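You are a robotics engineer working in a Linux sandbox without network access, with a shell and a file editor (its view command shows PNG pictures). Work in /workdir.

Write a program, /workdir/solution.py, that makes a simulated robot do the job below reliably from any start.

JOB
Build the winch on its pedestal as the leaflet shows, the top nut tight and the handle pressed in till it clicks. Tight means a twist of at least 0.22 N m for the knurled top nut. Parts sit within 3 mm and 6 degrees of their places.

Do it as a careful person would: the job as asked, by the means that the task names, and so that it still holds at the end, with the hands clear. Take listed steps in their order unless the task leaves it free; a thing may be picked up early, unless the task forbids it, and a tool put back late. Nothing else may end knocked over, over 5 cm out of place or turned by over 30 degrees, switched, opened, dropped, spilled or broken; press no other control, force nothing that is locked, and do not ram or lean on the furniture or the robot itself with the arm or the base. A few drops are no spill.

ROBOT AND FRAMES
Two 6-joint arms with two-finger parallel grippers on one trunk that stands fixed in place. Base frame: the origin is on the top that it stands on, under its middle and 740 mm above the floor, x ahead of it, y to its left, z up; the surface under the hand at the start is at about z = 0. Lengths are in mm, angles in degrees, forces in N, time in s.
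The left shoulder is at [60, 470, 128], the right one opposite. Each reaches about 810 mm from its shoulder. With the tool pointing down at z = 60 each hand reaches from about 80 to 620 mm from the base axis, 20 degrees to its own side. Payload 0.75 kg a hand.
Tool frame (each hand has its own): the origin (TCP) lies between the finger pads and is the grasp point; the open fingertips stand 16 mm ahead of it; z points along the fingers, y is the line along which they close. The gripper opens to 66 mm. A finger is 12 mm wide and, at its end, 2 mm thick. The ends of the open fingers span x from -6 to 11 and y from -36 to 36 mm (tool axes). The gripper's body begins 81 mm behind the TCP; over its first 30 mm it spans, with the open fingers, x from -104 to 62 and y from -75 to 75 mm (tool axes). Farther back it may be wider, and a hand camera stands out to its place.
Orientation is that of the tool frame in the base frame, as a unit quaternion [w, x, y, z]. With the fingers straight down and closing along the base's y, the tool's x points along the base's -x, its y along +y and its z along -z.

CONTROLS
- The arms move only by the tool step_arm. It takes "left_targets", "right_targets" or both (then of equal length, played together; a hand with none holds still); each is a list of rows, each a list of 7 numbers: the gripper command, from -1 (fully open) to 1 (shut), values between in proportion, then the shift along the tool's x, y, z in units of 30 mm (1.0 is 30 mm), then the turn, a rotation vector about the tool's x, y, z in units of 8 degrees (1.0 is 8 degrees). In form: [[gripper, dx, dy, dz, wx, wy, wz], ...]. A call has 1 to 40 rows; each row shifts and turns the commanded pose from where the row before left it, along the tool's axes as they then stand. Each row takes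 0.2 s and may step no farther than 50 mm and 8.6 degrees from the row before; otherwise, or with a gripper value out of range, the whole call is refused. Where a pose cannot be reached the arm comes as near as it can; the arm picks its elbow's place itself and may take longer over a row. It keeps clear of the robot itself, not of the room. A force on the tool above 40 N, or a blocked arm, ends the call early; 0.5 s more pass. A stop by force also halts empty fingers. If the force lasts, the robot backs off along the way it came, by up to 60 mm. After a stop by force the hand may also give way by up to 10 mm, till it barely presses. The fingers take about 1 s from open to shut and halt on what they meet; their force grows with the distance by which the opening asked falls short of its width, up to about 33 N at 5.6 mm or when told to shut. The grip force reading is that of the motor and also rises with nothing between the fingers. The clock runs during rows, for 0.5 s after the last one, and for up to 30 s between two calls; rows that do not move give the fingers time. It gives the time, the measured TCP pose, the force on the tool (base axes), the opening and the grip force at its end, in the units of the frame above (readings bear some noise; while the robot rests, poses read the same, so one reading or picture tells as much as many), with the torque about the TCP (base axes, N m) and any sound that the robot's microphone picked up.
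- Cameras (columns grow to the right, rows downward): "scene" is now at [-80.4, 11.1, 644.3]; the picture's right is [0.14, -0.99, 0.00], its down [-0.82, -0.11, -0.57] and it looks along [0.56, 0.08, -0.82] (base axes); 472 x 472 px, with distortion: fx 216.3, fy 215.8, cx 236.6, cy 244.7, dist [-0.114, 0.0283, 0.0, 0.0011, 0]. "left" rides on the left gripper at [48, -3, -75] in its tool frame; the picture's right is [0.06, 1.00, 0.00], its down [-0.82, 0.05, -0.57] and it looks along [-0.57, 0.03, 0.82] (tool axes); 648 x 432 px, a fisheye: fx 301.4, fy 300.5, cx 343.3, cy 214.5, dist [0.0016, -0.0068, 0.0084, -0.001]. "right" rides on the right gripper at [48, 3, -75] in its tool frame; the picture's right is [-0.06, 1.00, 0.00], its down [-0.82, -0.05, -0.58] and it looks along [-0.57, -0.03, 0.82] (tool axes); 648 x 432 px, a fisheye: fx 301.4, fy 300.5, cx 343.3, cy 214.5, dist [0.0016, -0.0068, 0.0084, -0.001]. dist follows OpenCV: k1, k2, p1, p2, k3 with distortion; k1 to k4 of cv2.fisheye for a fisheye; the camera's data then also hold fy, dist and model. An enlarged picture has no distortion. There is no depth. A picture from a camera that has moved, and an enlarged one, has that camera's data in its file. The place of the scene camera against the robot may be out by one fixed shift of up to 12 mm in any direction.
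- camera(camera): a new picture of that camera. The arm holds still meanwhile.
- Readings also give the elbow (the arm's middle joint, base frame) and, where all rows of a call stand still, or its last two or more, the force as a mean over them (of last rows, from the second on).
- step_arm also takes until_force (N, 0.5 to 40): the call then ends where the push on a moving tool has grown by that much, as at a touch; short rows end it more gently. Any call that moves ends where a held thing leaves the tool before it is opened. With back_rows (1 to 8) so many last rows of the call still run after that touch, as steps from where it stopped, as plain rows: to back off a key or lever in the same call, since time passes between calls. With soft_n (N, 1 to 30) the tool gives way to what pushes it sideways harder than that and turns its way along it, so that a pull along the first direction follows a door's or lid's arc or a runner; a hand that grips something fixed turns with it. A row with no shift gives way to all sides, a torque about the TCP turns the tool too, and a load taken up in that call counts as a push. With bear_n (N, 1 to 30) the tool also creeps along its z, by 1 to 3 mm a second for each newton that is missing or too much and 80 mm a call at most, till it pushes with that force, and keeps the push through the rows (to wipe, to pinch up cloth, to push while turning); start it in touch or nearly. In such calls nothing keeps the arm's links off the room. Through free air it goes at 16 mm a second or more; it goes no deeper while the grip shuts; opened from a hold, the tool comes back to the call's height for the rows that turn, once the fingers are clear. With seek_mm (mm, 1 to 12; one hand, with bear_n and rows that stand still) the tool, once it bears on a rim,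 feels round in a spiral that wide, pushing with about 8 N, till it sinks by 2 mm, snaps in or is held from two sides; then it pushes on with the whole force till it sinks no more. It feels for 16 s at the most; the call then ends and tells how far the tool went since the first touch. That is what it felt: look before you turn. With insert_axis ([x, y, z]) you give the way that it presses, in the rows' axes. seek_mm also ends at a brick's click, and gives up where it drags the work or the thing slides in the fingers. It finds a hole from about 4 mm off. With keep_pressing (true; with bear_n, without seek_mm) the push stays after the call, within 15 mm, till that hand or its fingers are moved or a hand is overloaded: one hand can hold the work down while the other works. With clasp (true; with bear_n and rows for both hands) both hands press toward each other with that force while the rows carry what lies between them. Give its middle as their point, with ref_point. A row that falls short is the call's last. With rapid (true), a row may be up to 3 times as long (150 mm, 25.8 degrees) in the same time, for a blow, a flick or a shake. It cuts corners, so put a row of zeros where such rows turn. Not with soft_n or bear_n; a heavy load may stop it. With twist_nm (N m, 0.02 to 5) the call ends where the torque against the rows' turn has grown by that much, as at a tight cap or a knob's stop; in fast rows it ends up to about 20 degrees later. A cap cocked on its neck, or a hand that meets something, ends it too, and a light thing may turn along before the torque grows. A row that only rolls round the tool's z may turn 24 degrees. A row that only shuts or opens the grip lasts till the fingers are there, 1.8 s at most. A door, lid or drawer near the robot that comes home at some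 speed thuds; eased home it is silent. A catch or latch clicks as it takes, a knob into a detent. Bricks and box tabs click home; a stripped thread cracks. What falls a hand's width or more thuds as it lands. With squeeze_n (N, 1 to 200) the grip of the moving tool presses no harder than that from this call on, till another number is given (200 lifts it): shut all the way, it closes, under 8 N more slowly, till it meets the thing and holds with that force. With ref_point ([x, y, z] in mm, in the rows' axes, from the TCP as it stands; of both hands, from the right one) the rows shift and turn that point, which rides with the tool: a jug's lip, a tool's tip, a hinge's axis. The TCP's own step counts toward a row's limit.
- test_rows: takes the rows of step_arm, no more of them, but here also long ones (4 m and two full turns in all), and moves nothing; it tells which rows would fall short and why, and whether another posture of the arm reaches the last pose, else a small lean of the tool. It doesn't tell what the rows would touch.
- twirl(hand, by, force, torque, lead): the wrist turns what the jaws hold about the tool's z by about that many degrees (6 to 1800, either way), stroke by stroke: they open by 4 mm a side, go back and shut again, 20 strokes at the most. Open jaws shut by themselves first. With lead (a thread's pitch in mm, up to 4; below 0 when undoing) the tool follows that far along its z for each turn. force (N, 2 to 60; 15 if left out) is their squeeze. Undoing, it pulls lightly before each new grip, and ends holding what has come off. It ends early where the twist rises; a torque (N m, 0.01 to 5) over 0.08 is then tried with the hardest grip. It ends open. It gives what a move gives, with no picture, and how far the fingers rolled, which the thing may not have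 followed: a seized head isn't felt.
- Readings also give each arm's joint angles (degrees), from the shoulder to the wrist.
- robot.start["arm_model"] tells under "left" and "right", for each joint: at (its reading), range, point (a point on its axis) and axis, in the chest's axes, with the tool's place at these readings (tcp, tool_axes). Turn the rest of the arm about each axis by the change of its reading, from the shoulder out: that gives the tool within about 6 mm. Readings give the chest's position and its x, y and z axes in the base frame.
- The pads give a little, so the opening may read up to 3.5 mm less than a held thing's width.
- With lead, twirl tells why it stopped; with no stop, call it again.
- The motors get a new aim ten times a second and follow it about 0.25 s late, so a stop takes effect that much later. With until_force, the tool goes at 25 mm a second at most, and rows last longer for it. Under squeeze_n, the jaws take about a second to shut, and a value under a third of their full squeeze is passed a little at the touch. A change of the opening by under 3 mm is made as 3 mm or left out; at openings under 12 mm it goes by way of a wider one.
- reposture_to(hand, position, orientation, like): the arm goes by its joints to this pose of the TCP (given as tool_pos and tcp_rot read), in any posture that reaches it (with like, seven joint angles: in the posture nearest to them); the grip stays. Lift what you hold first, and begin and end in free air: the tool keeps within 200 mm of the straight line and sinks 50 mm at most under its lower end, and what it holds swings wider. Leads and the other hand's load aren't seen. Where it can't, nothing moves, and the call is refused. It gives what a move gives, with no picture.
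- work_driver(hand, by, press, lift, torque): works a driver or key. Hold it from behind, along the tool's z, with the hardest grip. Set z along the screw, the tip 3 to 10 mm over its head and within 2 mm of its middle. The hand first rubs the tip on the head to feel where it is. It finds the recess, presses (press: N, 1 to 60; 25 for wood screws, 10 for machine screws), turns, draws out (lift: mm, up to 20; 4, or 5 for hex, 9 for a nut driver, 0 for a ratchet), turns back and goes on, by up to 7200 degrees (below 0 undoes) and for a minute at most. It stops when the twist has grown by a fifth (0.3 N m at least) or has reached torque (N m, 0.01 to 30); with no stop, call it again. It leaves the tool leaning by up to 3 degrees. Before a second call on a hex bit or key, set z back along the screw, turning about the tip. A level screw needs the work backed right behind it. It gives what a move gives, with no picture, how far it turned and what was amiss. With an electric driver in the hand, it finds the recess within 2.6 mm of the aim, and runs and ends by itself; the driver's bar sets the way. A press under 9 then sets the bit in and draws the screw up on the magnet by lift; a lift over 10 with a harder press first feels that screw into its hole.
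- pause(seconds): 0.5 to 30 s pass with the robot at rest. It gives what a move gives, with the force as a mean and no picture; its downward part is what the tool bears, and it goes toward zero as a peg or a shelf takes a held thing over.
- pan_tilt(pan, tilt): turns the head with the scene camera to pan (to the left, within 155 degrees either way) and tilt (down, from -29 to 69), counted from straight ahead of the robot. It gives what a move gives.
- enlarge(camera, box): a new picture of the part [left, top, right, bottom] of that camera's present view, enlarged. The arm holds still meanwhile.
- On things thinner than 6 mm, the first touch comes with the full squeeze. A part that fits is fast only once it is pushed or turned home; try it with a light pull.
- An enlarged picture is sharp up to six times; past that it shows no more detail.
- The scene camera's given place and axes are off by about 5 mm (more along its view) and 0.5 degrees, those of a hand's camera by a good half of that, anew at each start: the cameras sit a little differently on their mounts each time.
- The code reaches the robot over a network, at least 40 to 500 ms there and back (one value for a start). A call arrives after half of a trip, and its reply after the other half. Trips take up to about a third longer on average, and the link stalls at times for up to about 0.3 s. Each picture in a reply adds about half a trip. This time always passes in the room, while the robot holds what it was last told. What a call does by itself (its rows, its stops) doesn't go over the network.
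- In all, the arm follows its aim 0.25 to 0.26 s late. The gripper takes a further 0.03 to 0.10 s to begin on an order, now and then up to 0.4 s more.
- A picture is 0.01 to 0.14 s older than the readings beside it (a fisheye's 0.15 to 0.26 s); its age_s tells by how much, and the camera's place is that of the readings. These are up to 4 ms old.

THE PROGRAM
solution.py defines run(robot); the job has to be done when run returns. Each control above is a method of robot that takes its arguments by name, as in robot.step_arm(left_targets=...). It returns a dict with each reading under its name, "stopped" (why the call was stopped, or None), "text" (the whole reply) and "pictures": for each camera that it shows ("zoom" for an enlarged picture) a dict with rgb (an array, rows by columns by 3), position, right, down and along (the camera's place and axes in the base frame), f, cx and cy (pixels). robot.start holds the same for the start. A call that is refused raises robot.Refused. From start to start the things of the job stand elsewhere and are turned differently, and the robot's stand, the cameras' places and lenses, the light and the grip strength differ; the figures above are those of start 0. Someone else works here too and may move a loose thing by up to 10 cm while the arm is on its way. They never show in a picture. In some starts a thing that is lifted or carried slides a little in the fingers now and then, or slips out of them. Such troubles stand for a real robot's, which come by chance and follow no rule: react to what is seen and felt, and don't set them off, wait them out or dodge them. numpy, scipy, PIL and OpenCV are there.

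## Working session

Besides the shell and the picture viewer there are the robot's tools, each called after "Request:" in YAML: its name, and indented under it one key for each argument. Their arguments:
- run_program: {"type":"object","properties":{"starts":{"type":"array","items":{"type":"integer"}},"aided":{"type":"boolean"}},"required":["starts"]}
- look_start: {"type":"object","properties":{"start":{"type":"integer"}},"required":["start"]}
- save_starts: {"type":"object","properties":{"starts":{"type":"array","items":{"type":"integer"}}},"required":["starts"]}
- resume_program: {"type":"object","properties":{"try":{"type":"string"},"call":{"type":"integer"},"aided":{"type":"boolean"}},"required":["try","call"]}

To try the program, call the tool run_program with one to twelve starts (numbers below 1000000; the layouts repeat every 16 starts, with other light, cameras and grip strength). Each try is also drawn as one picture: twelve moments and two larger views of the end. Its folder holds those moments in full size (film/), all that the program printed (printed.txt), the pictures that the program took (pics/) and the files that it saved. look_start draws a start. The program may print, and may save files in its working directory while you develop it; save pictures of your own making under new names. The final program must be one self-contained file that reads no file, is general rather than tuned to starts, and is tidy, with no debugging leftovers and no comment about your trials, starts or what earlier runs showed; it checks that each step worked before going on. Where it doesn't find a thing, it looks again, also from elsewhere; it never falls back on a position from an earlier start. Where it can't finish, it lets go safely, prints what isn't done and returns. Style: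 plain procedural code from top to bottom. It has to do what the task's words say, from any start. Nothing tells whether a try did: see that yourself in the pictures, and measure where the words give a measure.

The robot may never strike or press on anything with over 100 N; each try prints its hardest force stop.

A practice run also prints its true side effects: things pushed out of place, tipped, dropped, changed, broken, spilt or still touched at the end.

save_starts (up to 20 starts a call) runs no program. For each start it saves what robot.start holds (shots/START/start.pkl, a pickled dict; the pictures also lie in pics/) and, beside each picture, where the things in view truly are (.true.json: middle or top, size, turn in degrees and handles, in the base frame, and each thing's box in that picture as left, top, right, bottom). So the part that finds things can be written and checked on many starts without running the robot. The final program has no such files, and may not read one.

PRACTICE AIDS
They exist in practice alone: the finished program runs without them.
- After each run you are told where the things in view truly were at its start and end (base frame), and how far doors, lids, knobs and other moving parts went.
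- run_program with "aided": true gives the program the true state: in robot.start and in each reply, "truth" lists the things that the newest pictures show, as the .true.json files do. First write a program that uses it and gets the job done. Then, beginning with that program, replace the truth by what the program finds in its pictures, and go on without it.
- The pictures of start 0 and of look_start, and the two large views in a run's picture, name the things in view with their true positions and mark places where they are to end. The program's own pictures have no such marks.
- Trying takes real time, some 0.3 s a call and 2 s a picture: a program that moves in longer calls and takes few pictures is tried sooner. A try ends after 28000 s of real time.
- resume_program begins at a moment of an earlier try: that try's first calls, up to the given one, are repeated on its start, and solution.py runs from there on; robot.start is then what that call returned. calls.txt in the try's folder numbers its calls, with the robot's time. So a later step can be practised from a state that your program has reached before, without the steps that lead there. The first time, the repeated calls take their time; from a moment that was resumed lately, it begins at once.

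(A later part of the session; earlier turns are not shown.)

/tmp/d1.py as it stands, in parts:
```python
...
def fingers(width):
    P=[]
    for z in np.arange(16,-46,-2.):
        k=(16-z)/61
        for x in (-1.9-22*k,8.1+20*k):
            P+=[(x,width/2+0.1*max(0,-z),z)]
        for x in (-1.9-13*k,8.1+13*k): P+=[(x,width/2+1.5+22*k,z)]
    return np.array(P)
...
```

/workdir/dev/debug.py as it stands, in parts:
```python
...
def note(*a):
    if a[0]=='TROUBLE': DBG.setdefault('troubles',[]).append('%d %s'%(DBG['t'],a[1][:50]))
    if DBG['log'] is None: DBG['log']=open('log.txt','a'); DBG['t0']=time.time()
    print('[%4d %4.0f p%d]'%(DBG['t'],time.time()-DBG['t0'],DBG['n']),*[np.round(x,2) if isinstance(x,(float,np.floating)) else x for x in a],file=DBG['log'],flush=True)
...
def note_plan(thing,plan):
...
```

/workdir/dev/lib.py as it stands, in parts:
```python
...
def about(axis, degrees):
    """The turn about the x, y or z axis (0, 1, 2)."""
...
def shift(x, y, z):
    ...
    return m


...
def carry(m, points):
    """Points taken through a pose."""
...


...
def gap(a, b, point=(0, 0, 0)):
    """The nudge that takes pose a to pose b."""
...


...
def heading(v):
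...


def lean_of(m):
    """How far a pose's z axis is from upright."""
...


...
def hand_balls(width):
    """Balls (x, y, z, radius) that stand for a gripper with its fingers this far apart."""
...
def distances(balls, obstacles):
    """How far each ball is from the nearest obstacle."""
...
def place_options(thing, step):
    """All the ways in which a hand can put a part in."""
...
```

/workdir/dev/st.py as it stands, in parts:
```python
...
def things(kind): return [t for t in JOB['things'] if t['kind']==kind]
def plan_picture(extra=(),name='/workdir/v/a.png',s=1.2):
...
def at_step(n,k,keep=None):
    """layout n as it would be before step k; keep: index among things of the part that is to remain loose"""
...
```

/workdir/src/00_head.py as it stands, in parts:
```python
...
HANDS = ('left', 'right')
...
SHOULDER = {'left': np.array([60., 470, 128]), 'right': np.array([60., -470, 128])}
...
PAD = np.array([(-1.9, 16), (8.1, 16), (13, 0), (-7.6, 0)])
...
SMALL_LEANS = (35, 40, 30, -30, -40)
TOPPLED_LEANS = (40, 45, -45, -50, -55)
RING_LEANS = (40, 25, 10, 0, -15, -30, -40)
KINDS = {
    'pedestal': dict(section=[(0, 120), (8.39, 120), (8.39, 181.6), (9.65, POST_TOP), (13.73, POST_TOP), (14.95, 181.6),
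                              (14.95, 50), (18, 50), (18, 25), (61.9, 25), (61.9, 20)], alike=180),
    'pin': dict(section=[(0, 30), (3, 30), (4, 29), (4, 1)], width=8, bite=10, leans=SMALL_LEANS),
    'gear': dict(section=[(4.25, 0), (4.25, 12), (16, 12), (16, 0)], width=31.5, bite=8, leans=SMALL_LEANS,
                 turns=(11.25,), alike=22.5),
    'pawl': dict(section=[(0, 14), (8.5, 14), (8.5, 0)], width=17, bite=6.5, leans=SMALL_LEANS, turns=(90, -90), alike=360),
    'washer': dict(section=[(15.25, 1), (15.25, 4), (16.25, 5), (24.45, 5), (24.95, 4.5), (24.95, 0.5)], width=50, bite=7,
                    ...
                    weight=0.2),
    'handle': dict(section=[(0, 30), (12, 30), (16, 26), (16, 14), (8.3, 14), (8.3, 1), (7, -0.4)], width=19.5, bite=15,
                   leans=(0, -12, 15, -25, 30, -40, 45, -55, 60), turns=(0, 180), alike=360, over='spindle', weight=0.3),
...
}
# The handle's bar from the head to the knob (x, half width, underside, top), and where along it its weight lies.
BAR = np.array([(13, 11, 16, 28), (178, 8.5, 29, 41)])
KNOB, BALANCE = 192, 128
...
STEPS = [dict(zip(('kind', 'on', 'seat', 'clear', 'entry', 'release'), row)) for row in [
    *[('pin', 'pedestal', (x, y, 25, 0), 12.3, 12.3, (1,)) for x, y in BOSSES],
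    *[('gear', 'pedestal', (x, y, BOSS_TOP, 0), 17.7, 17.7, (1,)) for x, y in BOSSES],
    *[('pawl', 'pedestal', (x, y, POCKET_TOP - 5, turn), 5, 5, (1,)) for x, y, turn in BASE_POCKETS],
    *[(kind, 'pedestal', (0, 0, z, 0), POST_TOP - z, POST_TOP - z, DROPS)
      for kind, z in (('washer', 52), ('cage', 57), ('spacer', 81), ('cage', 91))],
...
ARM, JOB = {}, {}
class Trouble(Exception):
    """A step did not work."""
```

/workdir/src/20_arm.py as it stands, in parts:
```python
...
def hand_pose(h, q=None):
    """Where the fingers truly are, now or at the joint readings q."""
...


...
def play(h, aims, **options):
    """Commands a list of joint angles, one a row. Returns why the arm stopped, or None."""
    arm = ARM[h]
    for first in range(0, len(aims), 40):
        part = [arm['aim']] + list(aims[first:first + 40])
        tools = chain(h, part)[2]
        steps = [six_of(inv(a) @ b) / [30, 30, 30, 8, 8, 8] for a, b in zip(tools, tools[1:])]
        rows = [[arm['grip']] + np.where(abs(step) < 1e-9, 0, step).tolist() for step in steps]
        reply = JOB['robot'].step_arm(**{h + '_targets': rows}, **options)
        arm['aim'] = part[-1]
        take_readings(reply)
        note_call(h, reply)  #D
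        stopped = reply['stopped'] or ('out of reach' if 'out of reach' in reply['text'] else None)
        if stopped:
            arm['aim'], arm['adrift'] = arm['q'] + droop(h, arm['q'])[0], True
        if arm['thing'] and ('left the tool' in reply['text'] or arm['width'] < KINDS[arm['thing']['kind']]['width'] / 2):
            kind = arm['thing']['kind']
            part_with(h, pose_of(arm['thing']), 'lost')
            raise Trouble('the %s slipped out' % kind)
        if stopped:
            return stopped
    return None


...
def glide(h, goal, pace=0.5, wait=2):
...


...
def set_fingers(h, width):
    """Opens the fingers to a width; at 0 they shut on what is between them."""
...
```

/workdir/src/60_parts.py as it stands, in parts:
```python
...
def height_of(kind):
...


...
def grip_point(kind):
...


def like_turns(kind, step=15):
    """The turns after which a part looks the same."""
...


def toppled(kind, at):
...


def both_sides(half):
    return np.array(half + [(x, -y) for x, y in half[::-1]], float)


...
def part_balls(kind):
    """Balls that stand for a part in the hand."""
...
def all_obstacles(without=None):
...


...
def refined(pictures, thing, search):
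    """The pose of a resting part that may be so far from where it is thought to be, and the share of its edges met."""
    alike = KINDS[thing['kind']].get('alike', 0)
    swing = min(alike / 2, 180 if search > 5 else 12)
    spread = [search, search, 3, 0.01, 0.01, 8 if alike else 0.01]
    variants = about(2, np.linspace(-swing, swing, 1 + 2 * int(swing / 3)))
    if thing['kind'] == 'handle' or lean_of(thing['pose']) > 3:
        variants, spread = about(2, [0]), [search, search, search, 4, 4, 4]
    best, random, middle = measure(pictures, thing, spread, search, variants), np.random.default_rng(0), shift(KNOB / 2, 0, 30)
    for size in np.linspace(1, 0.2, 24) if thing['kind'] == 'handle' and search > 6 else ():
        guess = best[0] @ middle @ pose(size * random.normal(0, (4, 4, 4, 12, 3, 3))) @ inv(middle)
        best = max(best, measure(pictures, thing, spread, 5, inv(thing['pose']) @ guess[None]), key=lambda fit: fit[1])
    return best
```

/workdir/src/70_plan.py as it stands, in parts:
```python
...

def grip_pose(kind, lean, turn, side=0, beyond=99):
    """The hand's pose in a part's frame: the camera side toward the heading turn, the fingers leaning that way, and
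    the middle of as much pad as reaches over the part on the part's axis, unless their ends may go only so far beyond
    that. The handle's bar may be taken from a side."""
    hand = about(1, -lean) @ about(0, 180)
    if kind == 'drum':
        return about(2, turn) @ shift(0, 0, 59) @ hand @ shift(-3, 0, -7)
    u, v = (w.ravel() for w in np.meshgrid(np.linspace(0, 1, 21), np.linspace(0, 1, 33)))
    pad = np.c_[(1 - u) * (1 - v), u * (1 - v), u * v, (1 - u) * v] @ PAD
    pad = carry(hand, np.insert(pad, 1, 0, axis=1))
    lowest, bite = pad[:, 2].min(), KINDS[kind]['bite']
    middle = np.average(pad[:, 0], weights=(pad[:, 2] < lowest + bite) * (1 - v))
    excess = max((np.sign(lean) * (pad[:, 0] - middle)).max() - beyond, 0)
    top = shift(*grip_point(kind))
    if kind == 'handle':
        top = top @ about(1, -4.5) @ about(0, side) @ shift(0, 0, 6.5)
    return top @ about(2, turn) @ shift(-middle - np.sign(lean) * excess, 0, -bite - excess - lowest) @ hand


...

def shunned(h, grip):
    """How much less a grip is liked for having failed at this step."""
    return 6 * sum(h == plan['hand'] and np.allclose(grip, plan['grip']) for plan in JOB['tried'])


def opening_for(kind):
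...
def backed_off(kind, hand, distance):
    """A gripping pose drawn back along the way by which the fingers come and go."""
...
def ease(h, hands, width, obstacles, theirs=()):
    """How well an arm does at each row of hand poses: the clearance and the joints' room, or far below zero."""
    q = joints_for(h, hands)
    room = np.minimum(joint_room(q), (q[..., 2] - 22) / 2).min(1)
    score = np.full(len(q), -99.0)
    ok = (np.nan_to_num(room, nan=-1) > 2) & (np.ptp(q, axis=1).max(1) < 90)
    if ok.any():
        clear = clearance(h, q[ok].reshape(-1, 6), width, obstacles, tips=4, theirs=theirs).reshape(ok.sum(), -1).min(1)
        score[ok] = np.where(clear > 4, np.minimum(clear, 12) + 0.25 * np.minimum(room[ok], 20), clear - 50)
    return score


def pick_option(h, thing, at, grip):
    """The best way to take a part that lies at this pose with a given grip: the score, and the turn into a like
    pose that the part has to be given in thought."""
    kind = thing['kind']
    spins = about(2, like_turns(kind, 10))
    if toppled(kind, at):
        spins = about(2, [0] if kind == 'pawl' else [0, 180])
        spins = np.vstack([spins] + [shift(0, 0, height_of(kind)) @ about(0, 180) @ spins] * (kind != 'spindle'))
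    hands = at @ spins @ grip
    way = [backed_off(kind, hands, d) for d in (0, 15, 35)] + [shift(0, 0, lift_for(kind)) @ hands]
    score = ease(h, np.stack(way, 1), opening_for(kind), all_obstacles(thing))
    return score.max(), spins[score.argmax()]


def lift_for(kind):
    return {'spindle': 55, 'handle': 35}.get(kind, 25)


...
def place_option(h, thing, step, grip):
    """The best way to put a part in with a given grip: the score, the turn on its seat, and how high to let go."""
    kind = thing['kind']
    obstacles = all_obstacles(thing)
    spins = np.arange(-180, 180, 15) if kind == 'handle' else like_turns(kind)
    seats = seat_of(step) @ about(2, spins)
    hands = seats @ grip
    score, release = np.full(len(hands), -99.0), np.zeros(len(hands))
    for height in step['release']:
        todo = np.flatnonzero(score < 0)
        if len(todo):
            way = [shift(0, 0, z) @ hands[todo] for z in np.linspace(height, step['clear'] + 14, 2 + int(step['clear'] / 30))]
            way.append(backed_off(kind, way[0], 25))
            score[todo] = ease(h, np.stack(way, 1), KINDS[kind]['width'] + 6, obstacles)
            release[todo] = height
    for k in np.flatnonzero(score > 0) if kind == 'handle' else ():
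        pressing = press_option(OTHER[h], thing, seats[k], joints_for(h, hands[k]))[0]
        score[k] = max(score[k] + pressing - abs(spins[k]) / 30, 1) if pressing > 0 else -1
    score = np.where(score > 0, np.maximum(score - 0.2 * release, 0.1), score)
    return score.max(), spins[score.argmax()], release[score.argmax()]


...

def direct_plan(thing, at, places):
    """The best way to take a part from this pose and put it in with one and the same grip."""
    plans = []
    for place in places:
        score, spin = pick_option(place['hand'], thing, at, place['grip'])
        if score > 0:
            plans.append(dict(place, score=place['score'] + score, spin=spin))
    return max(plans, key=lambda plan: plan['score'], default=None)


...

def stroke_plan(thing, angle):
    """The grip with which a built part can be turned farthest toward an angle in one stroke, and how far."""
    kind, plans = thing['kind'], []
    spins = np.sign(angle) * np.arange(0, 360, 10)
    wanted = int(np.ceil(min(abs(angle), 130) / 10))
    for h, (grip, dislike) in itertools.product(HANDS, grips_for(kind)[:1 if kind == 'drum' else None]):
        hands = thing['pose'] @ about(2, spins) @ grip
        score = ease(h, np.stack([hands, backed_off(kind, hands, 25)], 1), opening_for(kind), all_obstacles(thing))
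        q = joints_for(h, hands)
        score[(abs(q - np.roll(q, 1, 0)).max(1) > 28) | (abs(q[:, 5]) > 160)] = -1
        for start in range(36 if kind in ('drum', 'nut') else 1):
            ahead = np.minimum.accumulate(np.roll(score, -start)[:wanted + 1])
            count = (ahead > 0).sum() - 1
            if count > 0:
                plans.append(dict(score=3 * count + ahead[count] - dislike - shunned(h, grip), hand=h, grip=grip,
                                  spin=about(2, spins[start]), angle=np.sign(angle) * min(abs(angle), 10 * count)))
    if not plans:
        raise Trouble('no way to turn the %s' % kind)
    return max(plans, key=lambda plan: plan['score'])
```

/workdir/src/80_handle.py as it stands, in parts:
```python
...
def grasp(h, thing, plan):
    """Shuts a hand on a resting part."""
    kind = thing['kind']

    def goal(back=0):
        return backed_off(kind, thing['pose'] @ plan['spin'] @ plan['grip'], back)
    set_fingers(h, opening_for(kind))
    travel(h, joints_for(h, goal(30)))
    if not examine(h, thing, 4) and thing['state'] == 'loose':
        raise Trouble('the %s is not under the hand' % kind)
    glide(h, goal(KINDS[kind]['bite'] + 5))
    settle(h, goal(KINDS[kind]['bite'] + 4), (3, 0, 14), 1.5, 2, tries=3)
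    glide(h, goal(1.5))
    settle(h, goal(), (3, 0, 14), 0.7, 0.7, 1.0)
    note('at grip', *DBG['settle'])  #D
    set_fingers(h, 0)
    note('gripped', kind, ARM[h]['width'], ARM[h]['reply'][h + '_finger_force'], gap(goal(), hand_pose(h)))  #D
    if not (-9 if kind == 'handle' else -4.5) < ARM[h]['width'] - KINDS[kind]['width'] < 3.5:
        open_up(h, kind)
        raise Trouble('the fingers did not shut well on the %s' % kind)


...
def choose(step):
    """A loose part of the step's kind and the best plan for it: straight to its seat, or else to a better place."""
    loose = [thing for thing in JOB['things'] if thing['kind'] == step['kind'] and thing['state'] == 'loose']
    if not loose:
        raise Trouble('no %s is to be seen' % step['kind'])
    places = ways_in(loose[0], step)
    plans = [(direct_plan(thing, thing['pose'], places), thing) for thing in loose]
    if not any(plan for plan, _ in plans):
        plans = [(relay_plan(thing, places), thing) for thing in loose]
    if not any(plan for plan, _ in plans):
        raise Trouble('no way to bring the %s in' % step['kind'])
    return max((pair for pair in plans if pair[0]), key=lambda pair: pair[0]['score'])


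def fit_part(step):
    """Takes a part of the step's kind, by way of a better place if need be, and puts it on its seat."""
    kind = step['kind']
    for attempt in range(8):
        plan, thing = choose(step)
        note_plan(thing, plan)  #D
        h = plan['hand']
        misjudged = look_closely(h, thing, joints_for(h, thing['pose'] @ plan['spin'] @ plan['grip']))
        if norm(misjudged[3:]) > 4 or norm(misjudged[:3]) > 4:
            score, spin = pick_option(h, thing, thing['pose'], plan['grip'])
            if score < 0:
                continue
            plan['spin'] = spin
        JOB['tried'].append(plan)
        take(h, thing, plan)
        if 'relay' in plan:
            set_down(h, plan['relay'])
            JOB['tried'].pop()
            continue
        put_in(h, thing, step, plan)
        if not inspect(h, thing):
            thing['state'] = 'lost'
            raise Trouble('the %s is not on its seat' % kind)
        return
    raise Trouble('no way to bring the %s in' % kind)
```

```bash
cd /workdir && cp -r src /tmp/src_ctx9_a && cat > /tmp/e1.py <<'E'
import sys; sys.path.insert(0,'dev'); from ed import *
f='src/70_plan.py'
cut(f,'def grip_pose(','def shunned(','''def grip_pose(kind, lean, turn, side=0):
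    """The hand's pose in a part's frame: the camera side toward the heading turn, the fingers leaning that way, and
    the middle of as much pad as reaches over the part on the part's axis. The handle's bar may be taken from a side."""
    hand = about(1, -lean) @ about(0, 180)
    if kind == 'drum':
        return about(2, turn) @ shift(0, 0, 59) @ hand @ shift(-3, 0, -7)
    u, v = (w.ravel() for w in np.meshgrid(np.linspace(0, 1, 21), np.linspace(0, 1, 33)))
    pad = np.c_[(1 - u) * (1 - v), u * (1 - v), u * v, (1 - u) * v] @ PAD
    pad = carry(hand, np.insert(pad, 1, 0, axis=1))
    lowest, bite = pad[:, 2].min(), KINDS[kind]['bite']
    middle = np.average(pad[:, 0], weights=(pad[:, 2] < lowest + bite) * (1 - v))
    top = shift(*grip_point(kind))
    if kind == 'handle':
        top = top @ about(1, -4.5) @ about(0, side) @ shift(0, 0, 6.5)
    if kind == 'pawl' and turn % 180 == 0:
        top = top @ shift(-3, 0, 0)
    return top @ about(2, turn) @ shift(-middle, 0, -bite - lowest) @ hand


def grips_for(kind, just_to_move=False):
    """The grips with which a kind of part is put in, or just moved, each with how much less it is liked than the first."""
    leans, turns = KINDS[kind]['leans'], tuple(KINDS[kind].get('turns', (0,)))
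    if just_to_move and kind != 'drum':
        leans, turns = ALL_LEANS, turns + (0, 180) * (kind == 'pawl')
    grips = [(grip_pose(kind, lean, turn, side), abs(lean) / 20 if just_to_move else 0.5 * leans.index(lean))
             for lean in leans for turn in turns for side in ((0, 90, -90) if kind == 'handle' else (0,))]
    if kind == 'handle':
        hand, knob = hand_balls(opening_for(kind)), part_balls(kind)[-6:]
        grips = [(grip, dislike) for grip, dislike in grips
                 if (cdist(knob[:, :3], carry(grip, hand[:, :3])) - hand[:, 3]).min() > 25]
    return grips


def width_of(kind, grip):
    """How wide a part is between the fingers."""
    thin = kind == 'pawl' and abs(grip[1, 1]) > 0.7 or kind == 'handle' and abs(grip[2, 1]) > 0.7
    return KINDS[kind]['thin' if thin else 'width']


''')
cut(f,'def pick_option(','def lift_for(','''def less(score, dislike):
    """Scores lowered so that what can be done still counts as that."""
    return np.where(score > 0, np.maximum(score - dislike, 0.1), score)


def gripping(thing, hands):
    """Gripping poses, raised a little where the fingers' ends would meet what the part lies on."""
    ends = carry(hands, [(x, side * opening_for(thing['kind']) / 2, z) for x, z in PAD[:2] for side in (-1, 1)])
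    apart = distances(np.insert(ends, 3, 0, axis=-1), all_obstacles(thing)).min(-1)
    return shift(0, 0, np.clip(0.8 - apart, 0, 4)) @ hands


def pick_option(h, thing, at, grip, skews=(0,)):
    """The best way to take a part that lies at this pose with a given grip: the score, and the turn that the part has
    to be given in thought: into a like pose, and by one of some skews, through which the shutting fingers turn it."""
    kind = thing['kind']
    turns, skews = (v.ravel() for v in np.meshgrid(like_turns(kind, 10), skews))
    spins = about(2, turns + skews)
    if toppled(kind, at) and kind in EITHER_WAY_UP:
        spins, skews = np.vstack([spins, upturned(kind) @ spins]), np.tile(skews, 2)
    hands = gripping(thing, at @ spins @ grip)
    way = [backed_off(kind, hands, d) for d in (0, 15, 35)] + [shift(0, 0, lift_for(kind)) @ hands]
    score = less(ease(h, np.stack(way, 1), opening_for(kind), all_obstacles(thing)), abs(skews) / 12 + 8 * abs(hands[:, 2, 1]))
    return score.max(), spins[score.argmax()]


''')
sub(f,"    score = np.where(score > 0, np.maximum(score - 0.2 * release, 0.1), score)\n","    score = less(score, 0.2 * release)\n")
sub(f,"np.minimum(clear, 12) + 0.25 * np.minimum(room[ok], 20), clear - 50)","np.minimum(clear, 12) + np.interp(room[ok], (2, 6, 20), (0, 2.5, 5)), clear - 50)")
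cut(f,'def direct_plan(','def stroke_plan(','''def best_of(plans):
    return max(filter(None, plans), key=lambda plan: plan['score'], default=None)


def direct_plan(thing, at, places):
    """The best way to take a part from this pose and put it in with one and the same grip."""
    picks = [(place, *pick_option(place['hand'], thing, at, place['grip'])) for place in places]
    return best_of(dict(place, thing=thing, score=place['score'] + score, ease=score, spin=spin)
                   for place, score, spin in picks if score > 0)


def takings_of(thing):
    """All the ways in which a hand can take a part from where it lies."""
    kind, takings = thing['kind'], []
    for h, (grip, dislike) in itertools.product(HANDS, grips_for(kind, True)):
        skewed = kind == 'gear' or width_of(kind, grip) == KINDS['pawl']['thin'] and kind == 'pawl'
        score, spin = pick_option(h, thing, thing['pose'], grip, KINDS[kind]['skews'] if skewed else (0,))
        if score > 0:
            takings.append(dict(thing=thing, hand=h, grip=grip, spin=spin, ease=score, score=score - dislike - shunned(h, grip)))
    return sorted(takings, key=lambda taking: -taking['score'])


def free_places(thing):
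    """Resting poses for a part in the open, those within easy reach of both hands first."""
    kind = thing['kind']
    rest = shift(-BALANCE, 0, 16) @ about(0, 90 * np.sign(thing['pose'][2, 1])) if kind == 'handle' else np.eye(4)
    yaws = np.arange(0, KINDS[kind].get('alike', 1), 45)
    x, y, yaw = (v.ravel() for v in np.meshgrid(range(140, 520, 25), range(-300, 480, 25), yaws))
    poses, balls = shift(x, y, 0) @ about(2, yaw) @ rest, part_balls(kind)[::1 if kind == 'handle' else 3]
    high = np.insert(carry(shift(0, 0, 1e4) @ poses, balls[:, :3]), 3, balls[:, 3], axis=2)
    free = distances(high, [b[:6] + [2e4] for b in all_obstacles(thing)]).min(1)
    merit = np.minimum(free, 70) - 0.25 * np.max([norm(np.c_[x, y] - SHOULDER[h][:2], axis=1) for h in HANDS], 0)
    order, chosen = np.argsort(-merit, kind='stable'), []
    for k in order[free[order] > 12]:
        if all(np.hypot(x[k] - x[j], y[k] - y[j]) > 45 or yaw[k] != yaw[j] for j in chosen):
            chosen.append(k)
    return poses[chosen[:25 * len(yaws)]]


def relay_plan(takings, places):
    """The best way to set a part down where a hand can take it again and put it in."""
    plans = []
    for at in free_places(takings[0]['thing']) if takings else ():
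        thing = takings[0]['thing']
        onward = direct_plan(thing, at, places)
        for taking in takings if onward else ():
            score, spin = pick_option(taking['hand'], thing, at, taking['grip'])
            if score > 0:
                plans.append(dict(taking, score=2 * taking['score'] + score + onward['score'], relay=at @ spin))
                break
        if len(plans) >= 8:
            break
    return best_of(plans)


''')
sub(f,"""    if not plans:
        raise Trouble('no way to turn the %s' % kind)
    return max(plans, key=lambda plan: plan['score'])""","""    if not plans:
        raise Trouble('no way to turn the %s' % kind)
    return best_of(plans)""")
f='src/00_head.py'
sub(f,"TOPPLED_LEANS = (40, 45, -45, -50, -55)\n","ALL_LEANS = (0, 10, -10, 20, -20, 30, -30, 40, -40, 45, -45, 50, -50, 60, -60, 70, -70)\n")
sub(f,"turns=(11.25,), alike=22.5)","turns=(11.25,), alike=22.5, skews=(0, -7.5, 7.5))")
sub(f,"width=17, bite=6.5, leans=SMALL_LEANS, turns=(90, -90), alike=360)","width=17, thin=8, bite=6.5, leans=SMALL_LEANS, turns=(90, -90),\n                 alike=360, skews=(0, -15, 15, -30, 30))")
sub(f,"width=19.5, bite=15,","width=19.5, thin=14, bite=15,")
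sub(f,"# The handle's bar from","EITHER_WAY_UP = ('pin', 'gear', 'pawl', 'washer', 'cage', 'spacer', 'ring', 'nut')\n# The handle's bar from")
f='src/60_parts.py'
sub(f,"def both_sides(","def upturned(kind):\n    return shift(0, 0, height_of(kind)) @ about(0, 180)\n\n\ndef both_sides(")
sub(f,"""    if thing['kind'] == 'handle' or lean_of(thing['pose']) > 3:
""","""    if thing['kind'] == 'handle' and thing['state'] == 'built':
        variants, spread = about(2, np.arange(-25, 25.1, 0.7)), [3, 3, 3, 2, 2, 2]
    elif thing['kind'] == 'handle' or lean_of(thing['pose']) > 3:
""")
f='src/20_arm.py'
sub(f,"arm['width'] < KINDS[arm['thing']['kind']]['width'] / 2","arm['width'] < 3")
f='src/80_handle.py'
sub(f,"return backed_off(kind, thing['pose'] @ plan['spin'] @ plan['grip'], back)","return backed_off(kind, gripping(thing, thing['pose'] @ plan['spin'] @ plan['grip']), back)")
sub(f,"""    set_fingers(h, 0)
    note('gripped'""","""    if norm(gap(goal(), hand_pose(h), (3, 0, 14))[:3]) > 3.5:
        glide(h, goal(30), 0.3)
        raise Trouble('the fingers do not get round the %s' % kind)
    set_fingers(h, 0)
    note('gripped'""")
sub(f,"if not (-9 if kind == 'handle' else -4.5) < ARM[h]['width'] - KINDS[kind]['width'] < 3.5:","if not -4.5 < ARM[h]['width'] - width_of(kind, plan['grip']) < 3.5:")
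cut(f,"    plans = [(direct_plan(thing, thing['pose'], places), thing) for thing in loose]","def fit_part(","""    plan = best_of(direct_plan(thing, thing['pose'], places) for thing in loose)
    if not plan or plan['ease'] < 12:
        wanted = plan['ease'] + 3 if plan else 0
        plan = best_of(relay_plan([taking for taking in takings_of(thing) if taking['ease'] > wanted], places)
                       for thing in ([plan['thing']] if plan else loose)) or plan
    if not plan:
        raise Trouble('no way to bring the %s in' % step['kind'])
    return plan


""")
sub(f,"""        plan, thing = choose(step)
        note_plan(thing, plan)  #D
        h = plan['hand']
""","""        plan = choose(step)
        h, thing = plan['hand'], plan['thing']
        note_plan(thing, plan)  #D
""")
E
python /tmp/e1.py && python build.py && grep -n "gripped handle" runs/0*/log.txt | cut -c1-90
cat > /tmp/a5.py <<'E'
exec(open('/workdir/dev/st.py').read())
import time
def show(step):
    t0=time.time()
    try:
        p=choose(step); g=p['grip']
        return '%s lean %.0f ease %.1f score %.1f %s %.0fs'%(p['hand'],lean_of(-(p['thing']['pose']@p['spin']@g)),p['ease'],p['score'],'relay %s %.0f'%(carry(p['relay'],grip_point(step['kind']))[:2].round(),heading(p['relay'][:,0])) if 'relay' in p else p['seat_spin'],time.time()-t0)
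    except Trouble as e: return str(e)+' %.0fs'%(time.time()-t0)
if __name__=='__main__':
  for n in range(int(sys.argv[1]),16,2):
    at_step(n,19); print(n,show(STEPS[19]),flush=True)
E
(python /tmp/a5.py 0 > /tmp/o0.txt 2>&1 & python /tmp/a5.py 1 > /tmp/o1.txt 2>&1; wait); cat /tmp/o0.txt /tmp/o1.txt
```

```text
2193 lines
runs/024_start2/log.txt:305:[1797  372 p45] gripped handle 20.8 32.5 [ 0.14  0.18 -0.29  0
runs/028_start2/log.txt:31:[ 105   41 p9] gripped handle 19.6 33.4 [-0.66 -0.46  1.8   0.0
runs/029_start2/log.txt:4:[ 287    3 p2] gripped handle 19.8 32.6 [ 0.16 -0.11  0.77 -0.39
runs/030_start2/log.txt:17:[ 109   11 p2] gripped handle 19.8 32.7 [-0.32 -0.55  0.26  0.0
runs/031_start2/log.txt:5:[ 104   10 p2] gripped handle 19.8 33.1 [ 0.18 -0.53  0.27  0.3 
runs/031_start2/log.txt:45:[ 257   86 p7] gripped handle 12.5 33.3 [ 0.07  0.8   0.04 -0.0
runs/032_start2/log.txt:5:[ 106   10 p2] gripped handle 19.8 33.1 [ 0.63 -0.34  0.36  0.28
runs/032_start2/log.txt:40:[ 227   73 p7] gripped handle 12.5 33.0 [ 0.13  0.15  0.25 -0.1
runs/032_start2/log.txt:47:[ 253   84 p9] gripped handle 19.8 32.8 [-0.84 -0.11 -0.51 -0.6
runs/038_start2/log.txt:1058:[2306 1018 p219] gripped handle 19.8 33.1 [-0.46 -0.2  -0.39 
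runs/038_start2/log.txt:1096:[2456 1072 p224] gripped handle 19.8 32.8 [0.7  0.16 0.06 0.3
runs/038_start2/log.txt:1103:[2496 1085 p226] gripped handle 12.5 32.8 [ 0.12 -0.19 -0.62 
runs/038_start3/log.txt:978:[2092  972 p249] gripped handle 19.7 33.3 [ 0.26 -0.4   0.06  
runs/038_start3/log.txt:1015:[2207 1019 p254] gripped handle 12.5 32.8 [ 0.19 -0.72  0.15 
runs/038_start3/log.txt:1022:[2249 1032 p256] gripped handle 12.5 33.0 [0.67 0.04 0.1  0.1
runs/038_start3/log.txt:1047:[2296 1053 p258] gripped handle 12.5 32.7 [ 0.19  0.46 -0.1  
runs/040_start6/log.txt:1066:[2429 1223 p223] gripped handle 12.6 32.7 [ 0.55  0.31 -0.4  
runs/040_start9/log.txt:1047:[1925 1029 p211] gripped handle 12.5 33.1 [ 0.85 -0.33 -0.63 
runs/040_start9/log.txt:1088:[2057 1086 p216] gripped handle 19.8 33.2 [ 0.1  -0.19  0.32 
0 left lean 1 ease 17.0 score 40.2 105 8s
2 left lean 4 ease 16.9 score 41.9 -135 8s
4 left lean 4 ease 14.4 score 93.5 relay [162.  22.] 135 7s
6 right lean 4 ease 11.9 score 41.7 -45 10s
8 no way to bring the handle in 9s
10 left lean 12 ease 13.3 score 35.7 105 7s
12 no way to bring the handle in 9s
14 no way to bring the handle in 7s
1 left lean 18 ease 15.3 score 41.6 75 10s
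3 left lean 6 ease 17.0 score 40.6 -120 6s
5 no way to bring the handle in 6s
7 left lean 19 ease 11.7 score 86.2 relay [218. -22.] -45 8s
9 left lean 4 ease 11.4 score 37.1 60 10s
11 no way to bring the handle in 7s
13 no way to bring the handle in 10s
15 left lean 2 ease 16.9 score 40.1 -120 6s
```

```bash
cd /workdir && cat > /tmp/a6.py <<'E'
exec(open('/workdir/dev/st.py').read())
ims=[]
for n in (5,8,11,12,13,14):
    at_step(n,19); t=things('handle')[0]
    T=takings_of(t); pl=place_options(t,STEPS[19])
    best=max((pick_option(h,t,t['pose'],g)[0],h,round(float(lean_of(-(t['pose']@g))))) for h in HANDS for g,_ in grips_for('handle',True))
    print(n,carry(t['pose'],[(0,0,0),(128,0,31),(192,0,122)]).round().tolist(),'y up %.2f'%t['pose'][2,1],len(T),best,[(p['hand'][0],round(float(p['grip'][1,2])),round(float(p['grip'][0,2]),1),round(float(p['grip'][0,0]))) for p in pl])
    plan_picture(s=0.42,name='/tmp/p.png'); ims.append(cv2.imread('/tmp/p.png'))
cv2.imwrite('/workdir/v/a.png',np.vstack([np.hstack(ims[:3]),np.hstack(ims[3:])]))
E
python /tmp/a6.py | sed 's/np\.[a-z0-9]*//g'
```

```text
5 [[477.0, 77.0, 7.0], [347.0, 77.0, 27.0], [275.0, 76.0, 112.0]] y up -0.01 0 ((-66.82723010278215), 'left', 10) [('l', 1, 0.0, 1), ('l', -1, -0.0, 1), ('l', 0, 0.1, -1), ('l', 1, -0.0, -1), ('l', -1, 0.0, -1), ('l', 1, -0.2, 1), ('l', -1, -0.2, 1), ('l', 1, 0.2, -1), ('l', -1, 0.2, -1), ('l', 1, 0.3, 1), ('l', -1, 0.3, 1), ('l', 1, -0.3, -1), ('l', -1, -0.3, -1), ('l', 1, -0.4, 1), ('l', -1, -0.4, 1), ('l', 1, 0.4, -1), ('l', -1, 0.4, -1), ('l', 1, 0.5, 1), ('l', -1, 0.5, 1), ('l', 1, -0.5, -1), ('l', -1, -0.5, -1), ('l', 1, -0.6, 1), ('l', -1, -0.6, 1), ('l', 1, 0.6, -1), ('l', -1, 0.6, -1), ('r', 1, 0.0, 1), ('r', -1, -0.0, 1), ('r', 0, 0.1, -1), ('r', 1, -0.0, -1), ('r',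 -1, 0.0, -1), ('r', 1, -0.2, 1), ('r', -1, -0.2, 1), ('r', 1, 0.2, -1), ('r', -1, 0.2, -1), ('r', 1, 0.3, 1), ('r', -1, 0.3, 1), ('r', 1, -0.3, -1), ('r', -1, -0.3, -1), ('r', 1, -0.4, 1), ('r', -1, -0.4, 1), ('r', 1, 0.4, -1), ('r', -1, 0.4, -1), ('r', 1, 0.5, 1), ('r', -1, 0.5, 1), ('r', 1, -0.5, -1), ('r', -1, -0.5, -1), ('r', 1, -0.6, 1), ('r', -1, -0.6, 1), ('r', 1, 0.6, -1), ('r', -1, 0.6, -1), ('r', 1, 0.8, -1)]
8 [[638.0, 383.0, 15.0], [512.0, 422.0, 15.0], [453.0, 516.0, 14.0]] y up 1.00 0 ((-48.0), 'left', 30) [('l', 1, 0.0, 1), ('l', -1, -0.0, 1), ('l', 0, 0.1, -1), ('l', 1, -0.0, -1), ('l', -1, 0.0, -1), ('l', 1, -0.2, 1), ('l', -1, -0.2, 1), ('l', 0, 0.3, -1), ('l', 1, 0.2, -1), ('l', -1, 0.2, -1), ('l', 1, 0.3, 1), ('l', -1, 0.3, 1), ('l', 1, -0.3, -1), ('l', -1, -0.3, -1), ('l', 1, -0.4, 1), ('l', -1, -0.4, 1), ('l', 0, 0.5, -1), ('l', 1, 0.4, -1), ('l', -1, 0.4, -1), ('l', 1, 0.5, 1), ('l', -1, 0.5, 1), ('l', 1, -0.5, -1), ('l', -1, -0.5, -1), ('l', 1, -0.6, 1), ('l', -1, -0.6, 1), ('l', 1, 0.6, -1), ('l', -1, 0.6, -1), ('r', 1, 0.0, 1), ('r', -1, -0.0, 1), ('r', 1, -0.0, -1), ('r', -1, 0.0, -1), ('r', 1, -0.2, 1), ('r', -1, -0.2, 1), ('r', 1, 0.2, -1), ('r', -1, 0.2, -1), ('r', 1, 0.3, 1), ('r', -1, 0.3, 1), ('r', 1, -0.3, -1), ('r', -1, -0.3, -1), ('r', 1, -0.4, 1), ('r', -1, -0.4, 1), ('r', 1, 0.4, -1), ('r', -1, 0.4, -1), ('r', 1, 0.5, 1), ('r', -1, 0.5, 1), ('r', 1, -0.5, -1), ('r', -1, -0.5, -1), ('r', 1, -0.6, 1), ('r', -1, -0.6, 1), ('r', 1, 0.6, -1), ('r', -1, 0.6, -1), ('r', 1, 0.8, -1)]
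11 [[467.0, 243.0, 10.0], [429.0, 117.0, 16.0], [334.0, 59.0, 21.0]] y up 1.00 0 ((-49.93333333333333), 'right', 38) [('r', 1, 0.0, 1), ('r', -1, -0.0, 1), ('r', 1, -0.0, -1), ('r', -1, 0.0, -1), ('r', 1, -0.2, 1), ('r', -1, -0.2, 1), ('r', 1, 0.2, -1), ('r', -1, 0.2, -1), ('r', 1, 0.3, 1), ('r', -1, 0.3, 1), ('r', 1, -0.3, -1), ('r', -1, -0.3, -1), ('r', 1, -0.4, 1), ('r', -1, -0.4, 1), ('r', 1, 0.4, -1), ('r', -1, 0.4, -1), ('r', 1, 0.5, 1), ('r', -1, 0.5, 1), ('r', 1, -0.5, -1), ('r', -1, -0.5, -1), ('r', 1, -0.6, 1), ('r', -1, -0.6, 1), ('r', 1, 0.6, -1), ('r', -1, 0.6, -1), ('r', 1, 0.8, -1)]
12 [[578.0, 458.0, 16.0], [452.0, 420.0, 16.0], [350.0, 466.0, 18.0]] y up 1.00 0 ((-48.0), 'left', 50) [('l', 1, 0.0, 1), ('l', -1, -0.0, 1), ('l', 0, 0.1, -1), ('l', 1, -0.0, -1), ('l', -1, 0.0, -1), ('l', 1, -0.2, 1), ('l', -1, -0.2, 1), ('l', 0, 0.3, -1), ('l', 1, 0.2, -1), ('l', -1, 0.2, -1), ('l', 1, 0.3, 1), ('l', -1, 0.3, 1), ('l', 1, -0.3, -1), ('l', -1, -0.3, -1), ('l', 1, -0.4, 1), ('l', -1, -0.4, 1), ('l', 0, 0.5, -1), ('l', 1, 0.4, -1), ('l', -1, 0.4, -1), ('l', 1, 0.5, 1), ('l', -1, 0.5, 1), ('l', 1, -0.5, -1), ('l', -1, -0.5, -1), ('l', 1, -0.6, 1), ('l', -1, -0.6, 1), ('l', 1, 0.6, -1), ('l', -1, 0.6, -1), ('r', 1, 0.0, 1), ('r', -1, -0.0, 1), ('r', 1, -0.0, -1), ('r', -1, 0.0, -1), ('r', 1, -0.2, 1), ('r', -1, -0.2, 1), ('r', 1, 0.2, -1), ('r', -1, 0.2, -1), ('r', 1, 0.3, 1), ('r', -1, 0.3, 1), ('r', 1, -0.3, -1), ('r', -1, -0.3, -1), ('r', 1, -0.4, 1), ('r', -1, -0.4, 1), ('r', 1, 0.4, -1), ('r', -1, 0.4, -1), ('r', 1, 0.5, 1), ('r', -1, 0.5, 1), ('r', 1, -0.5, -1), ('r', -1, -0.5, -1), ('r', 1, -0.6, 1), ('r', -1, -0.6, 1), ('r', 1, 0.6, -1), ('r', -1, 0.6, -1), ('r', 1, 0.8, -1)]
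13 [[441.0, 148.0, 18.0], [310.0, 164.0, 16.0], [236.0, 247.0, 17.0]] y up 1.00 0 ((-46.6245017809332), 'left', 39) [('l', 1, 0.0, 1), ('l', -1, -0.0, 1), ('l', 0, 0.1, -1), ('l', 1, -0.0, -1), ('l', -1, 0.0, -1), ('l', 1, -0.2, 1), ('l', -1, -0.2, 1), ('l', 0, 0.3, -1), ('l', 1, 0.2, -1), ('l', -1, 0.2, -1), ('l', 1, 0.3, 1), ('l', -1, 0.3, 1), ('l', 1, -0.3, -1), ('l', -1, -0.3, -1), ('l', 1, -0.4, 1), ('l', -1, -0.4, 1), ('l', 0, 0.5, -1), ('l', 1, 0.4, -1), ('l', -1, 0.4, -1), ('l', 1, 0.5, 1), ('l', -1, 0.5, 1), ('l', 1, -0.5, -1), ('l', -1, -0.5, -1), ('l', 1, -0.6, 1), ('l', -1, -0.6, 1), ('l', 1, 0.6, -1), ('l', -1, 0.6, -1), ('r', 1, 0.0, 1), ('r', -1, -0.0, 1), ('r', 0, 0.1, -1), ('r', 1, -0.0, -1), ('r', -1, 0.0, -1), ('r', 1, -0.2, 1), ('r', -1, -0.2, 1), ('r', 1, 0.2, -1), ('r', -1, 0.2, -1), ('r', 1, 0.3, 1), ('r', -1, 0.3, 1), ('r', 1, -0.3, -1), ('r', -1, -0.3, -1), ('r', 1, -0.4, 1), ('r', -1, -0.4, 1), ('r', 1, 0.4, -1), ('r', -1, 0.4, -1), ('r', 1, 0.5, 1), ('r', -1, 0.5, 1), ('r', 1, -0.5, -1), ('r', -1, -0.5, -1), ('r', 1, -0.6, 1), ('r', -1, -0.6, 1), ('r', 1, 0.6, -1), ('r', -1, 0.6, -1), ('r', 1, 0.8, -1)]
14 [[603.0, 250.0, 13.0], [580.0, 121.0, 12.0], [494.0, 51.0, 15.0]] y up 1.00 0 ((-50.0), 'left', 59) [('l', 1, 0.0, 1), ('l', -1, -0.0, 1), ('l', 0, 0.1, -1), ('l', 1, -0.0, -1), ('l', -1, 0.0, -1), ('l', 1, -0.2, 1), ('l', -1, -0.2, 1), ('l', 1, 0.2, -1), ('l', -1, 0.2, -1), ('l', 1, 0.3, 1), ('l', -1, 0.3, 1), ('l', 1, -0.3, -1), ('l', -1, -0.3, -1), ('l', 1, -0.4, 1), ('l', -1, -0.4, 1), ('l', 1, 0.4, -1), ('l', -1, 0.4, -1), ('l', 1, 0.5, 1), ('l', -1, 0.5, 1), ('l', 1, -0.5, -1), ('l', -1, -0.5, -1), ('l', 1, -0.6, 1), ('l', -1, -0.6, 1), ('l', 1, 0.6, -1), ('l', -1, 0.6, -1), ('r', 1, 0.0, 1), ('r', -1, -0.0, 1), ('r', 0, 0.1, -1), ('r',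 1, -0.0, -1), ('r', -1, 0.0, -1), ('r', 1, -0.2, 1), ('r', -1, -0.2, 1), ('r', 1, 0.2, -1), ('r', -1, 0.2, -1), ('r', 1, 0.3, 1), ('r', -1, 0.3, 1), ('r', 1, -0.3, -1), ('r', -1, -0.3, -1), ('r', 1, -0.4, 1), ('r', -1, -0.4, 1), ('r', 1, 0.4, -1), ('r', -1, 0.4, -1), ('r', 1, 0.5, 1), ('r', -1, 0.5, 1), ('r', 1, -0.5, -1), ('r', -1, -0.5, -1), ('r', 1, -0.6, 1), ('r', -1, -0.6, 1), ('r', 1, 0.6, -1), ('r', -1, 0.6, -1), ('r', 1, 0.8, -1)]
```

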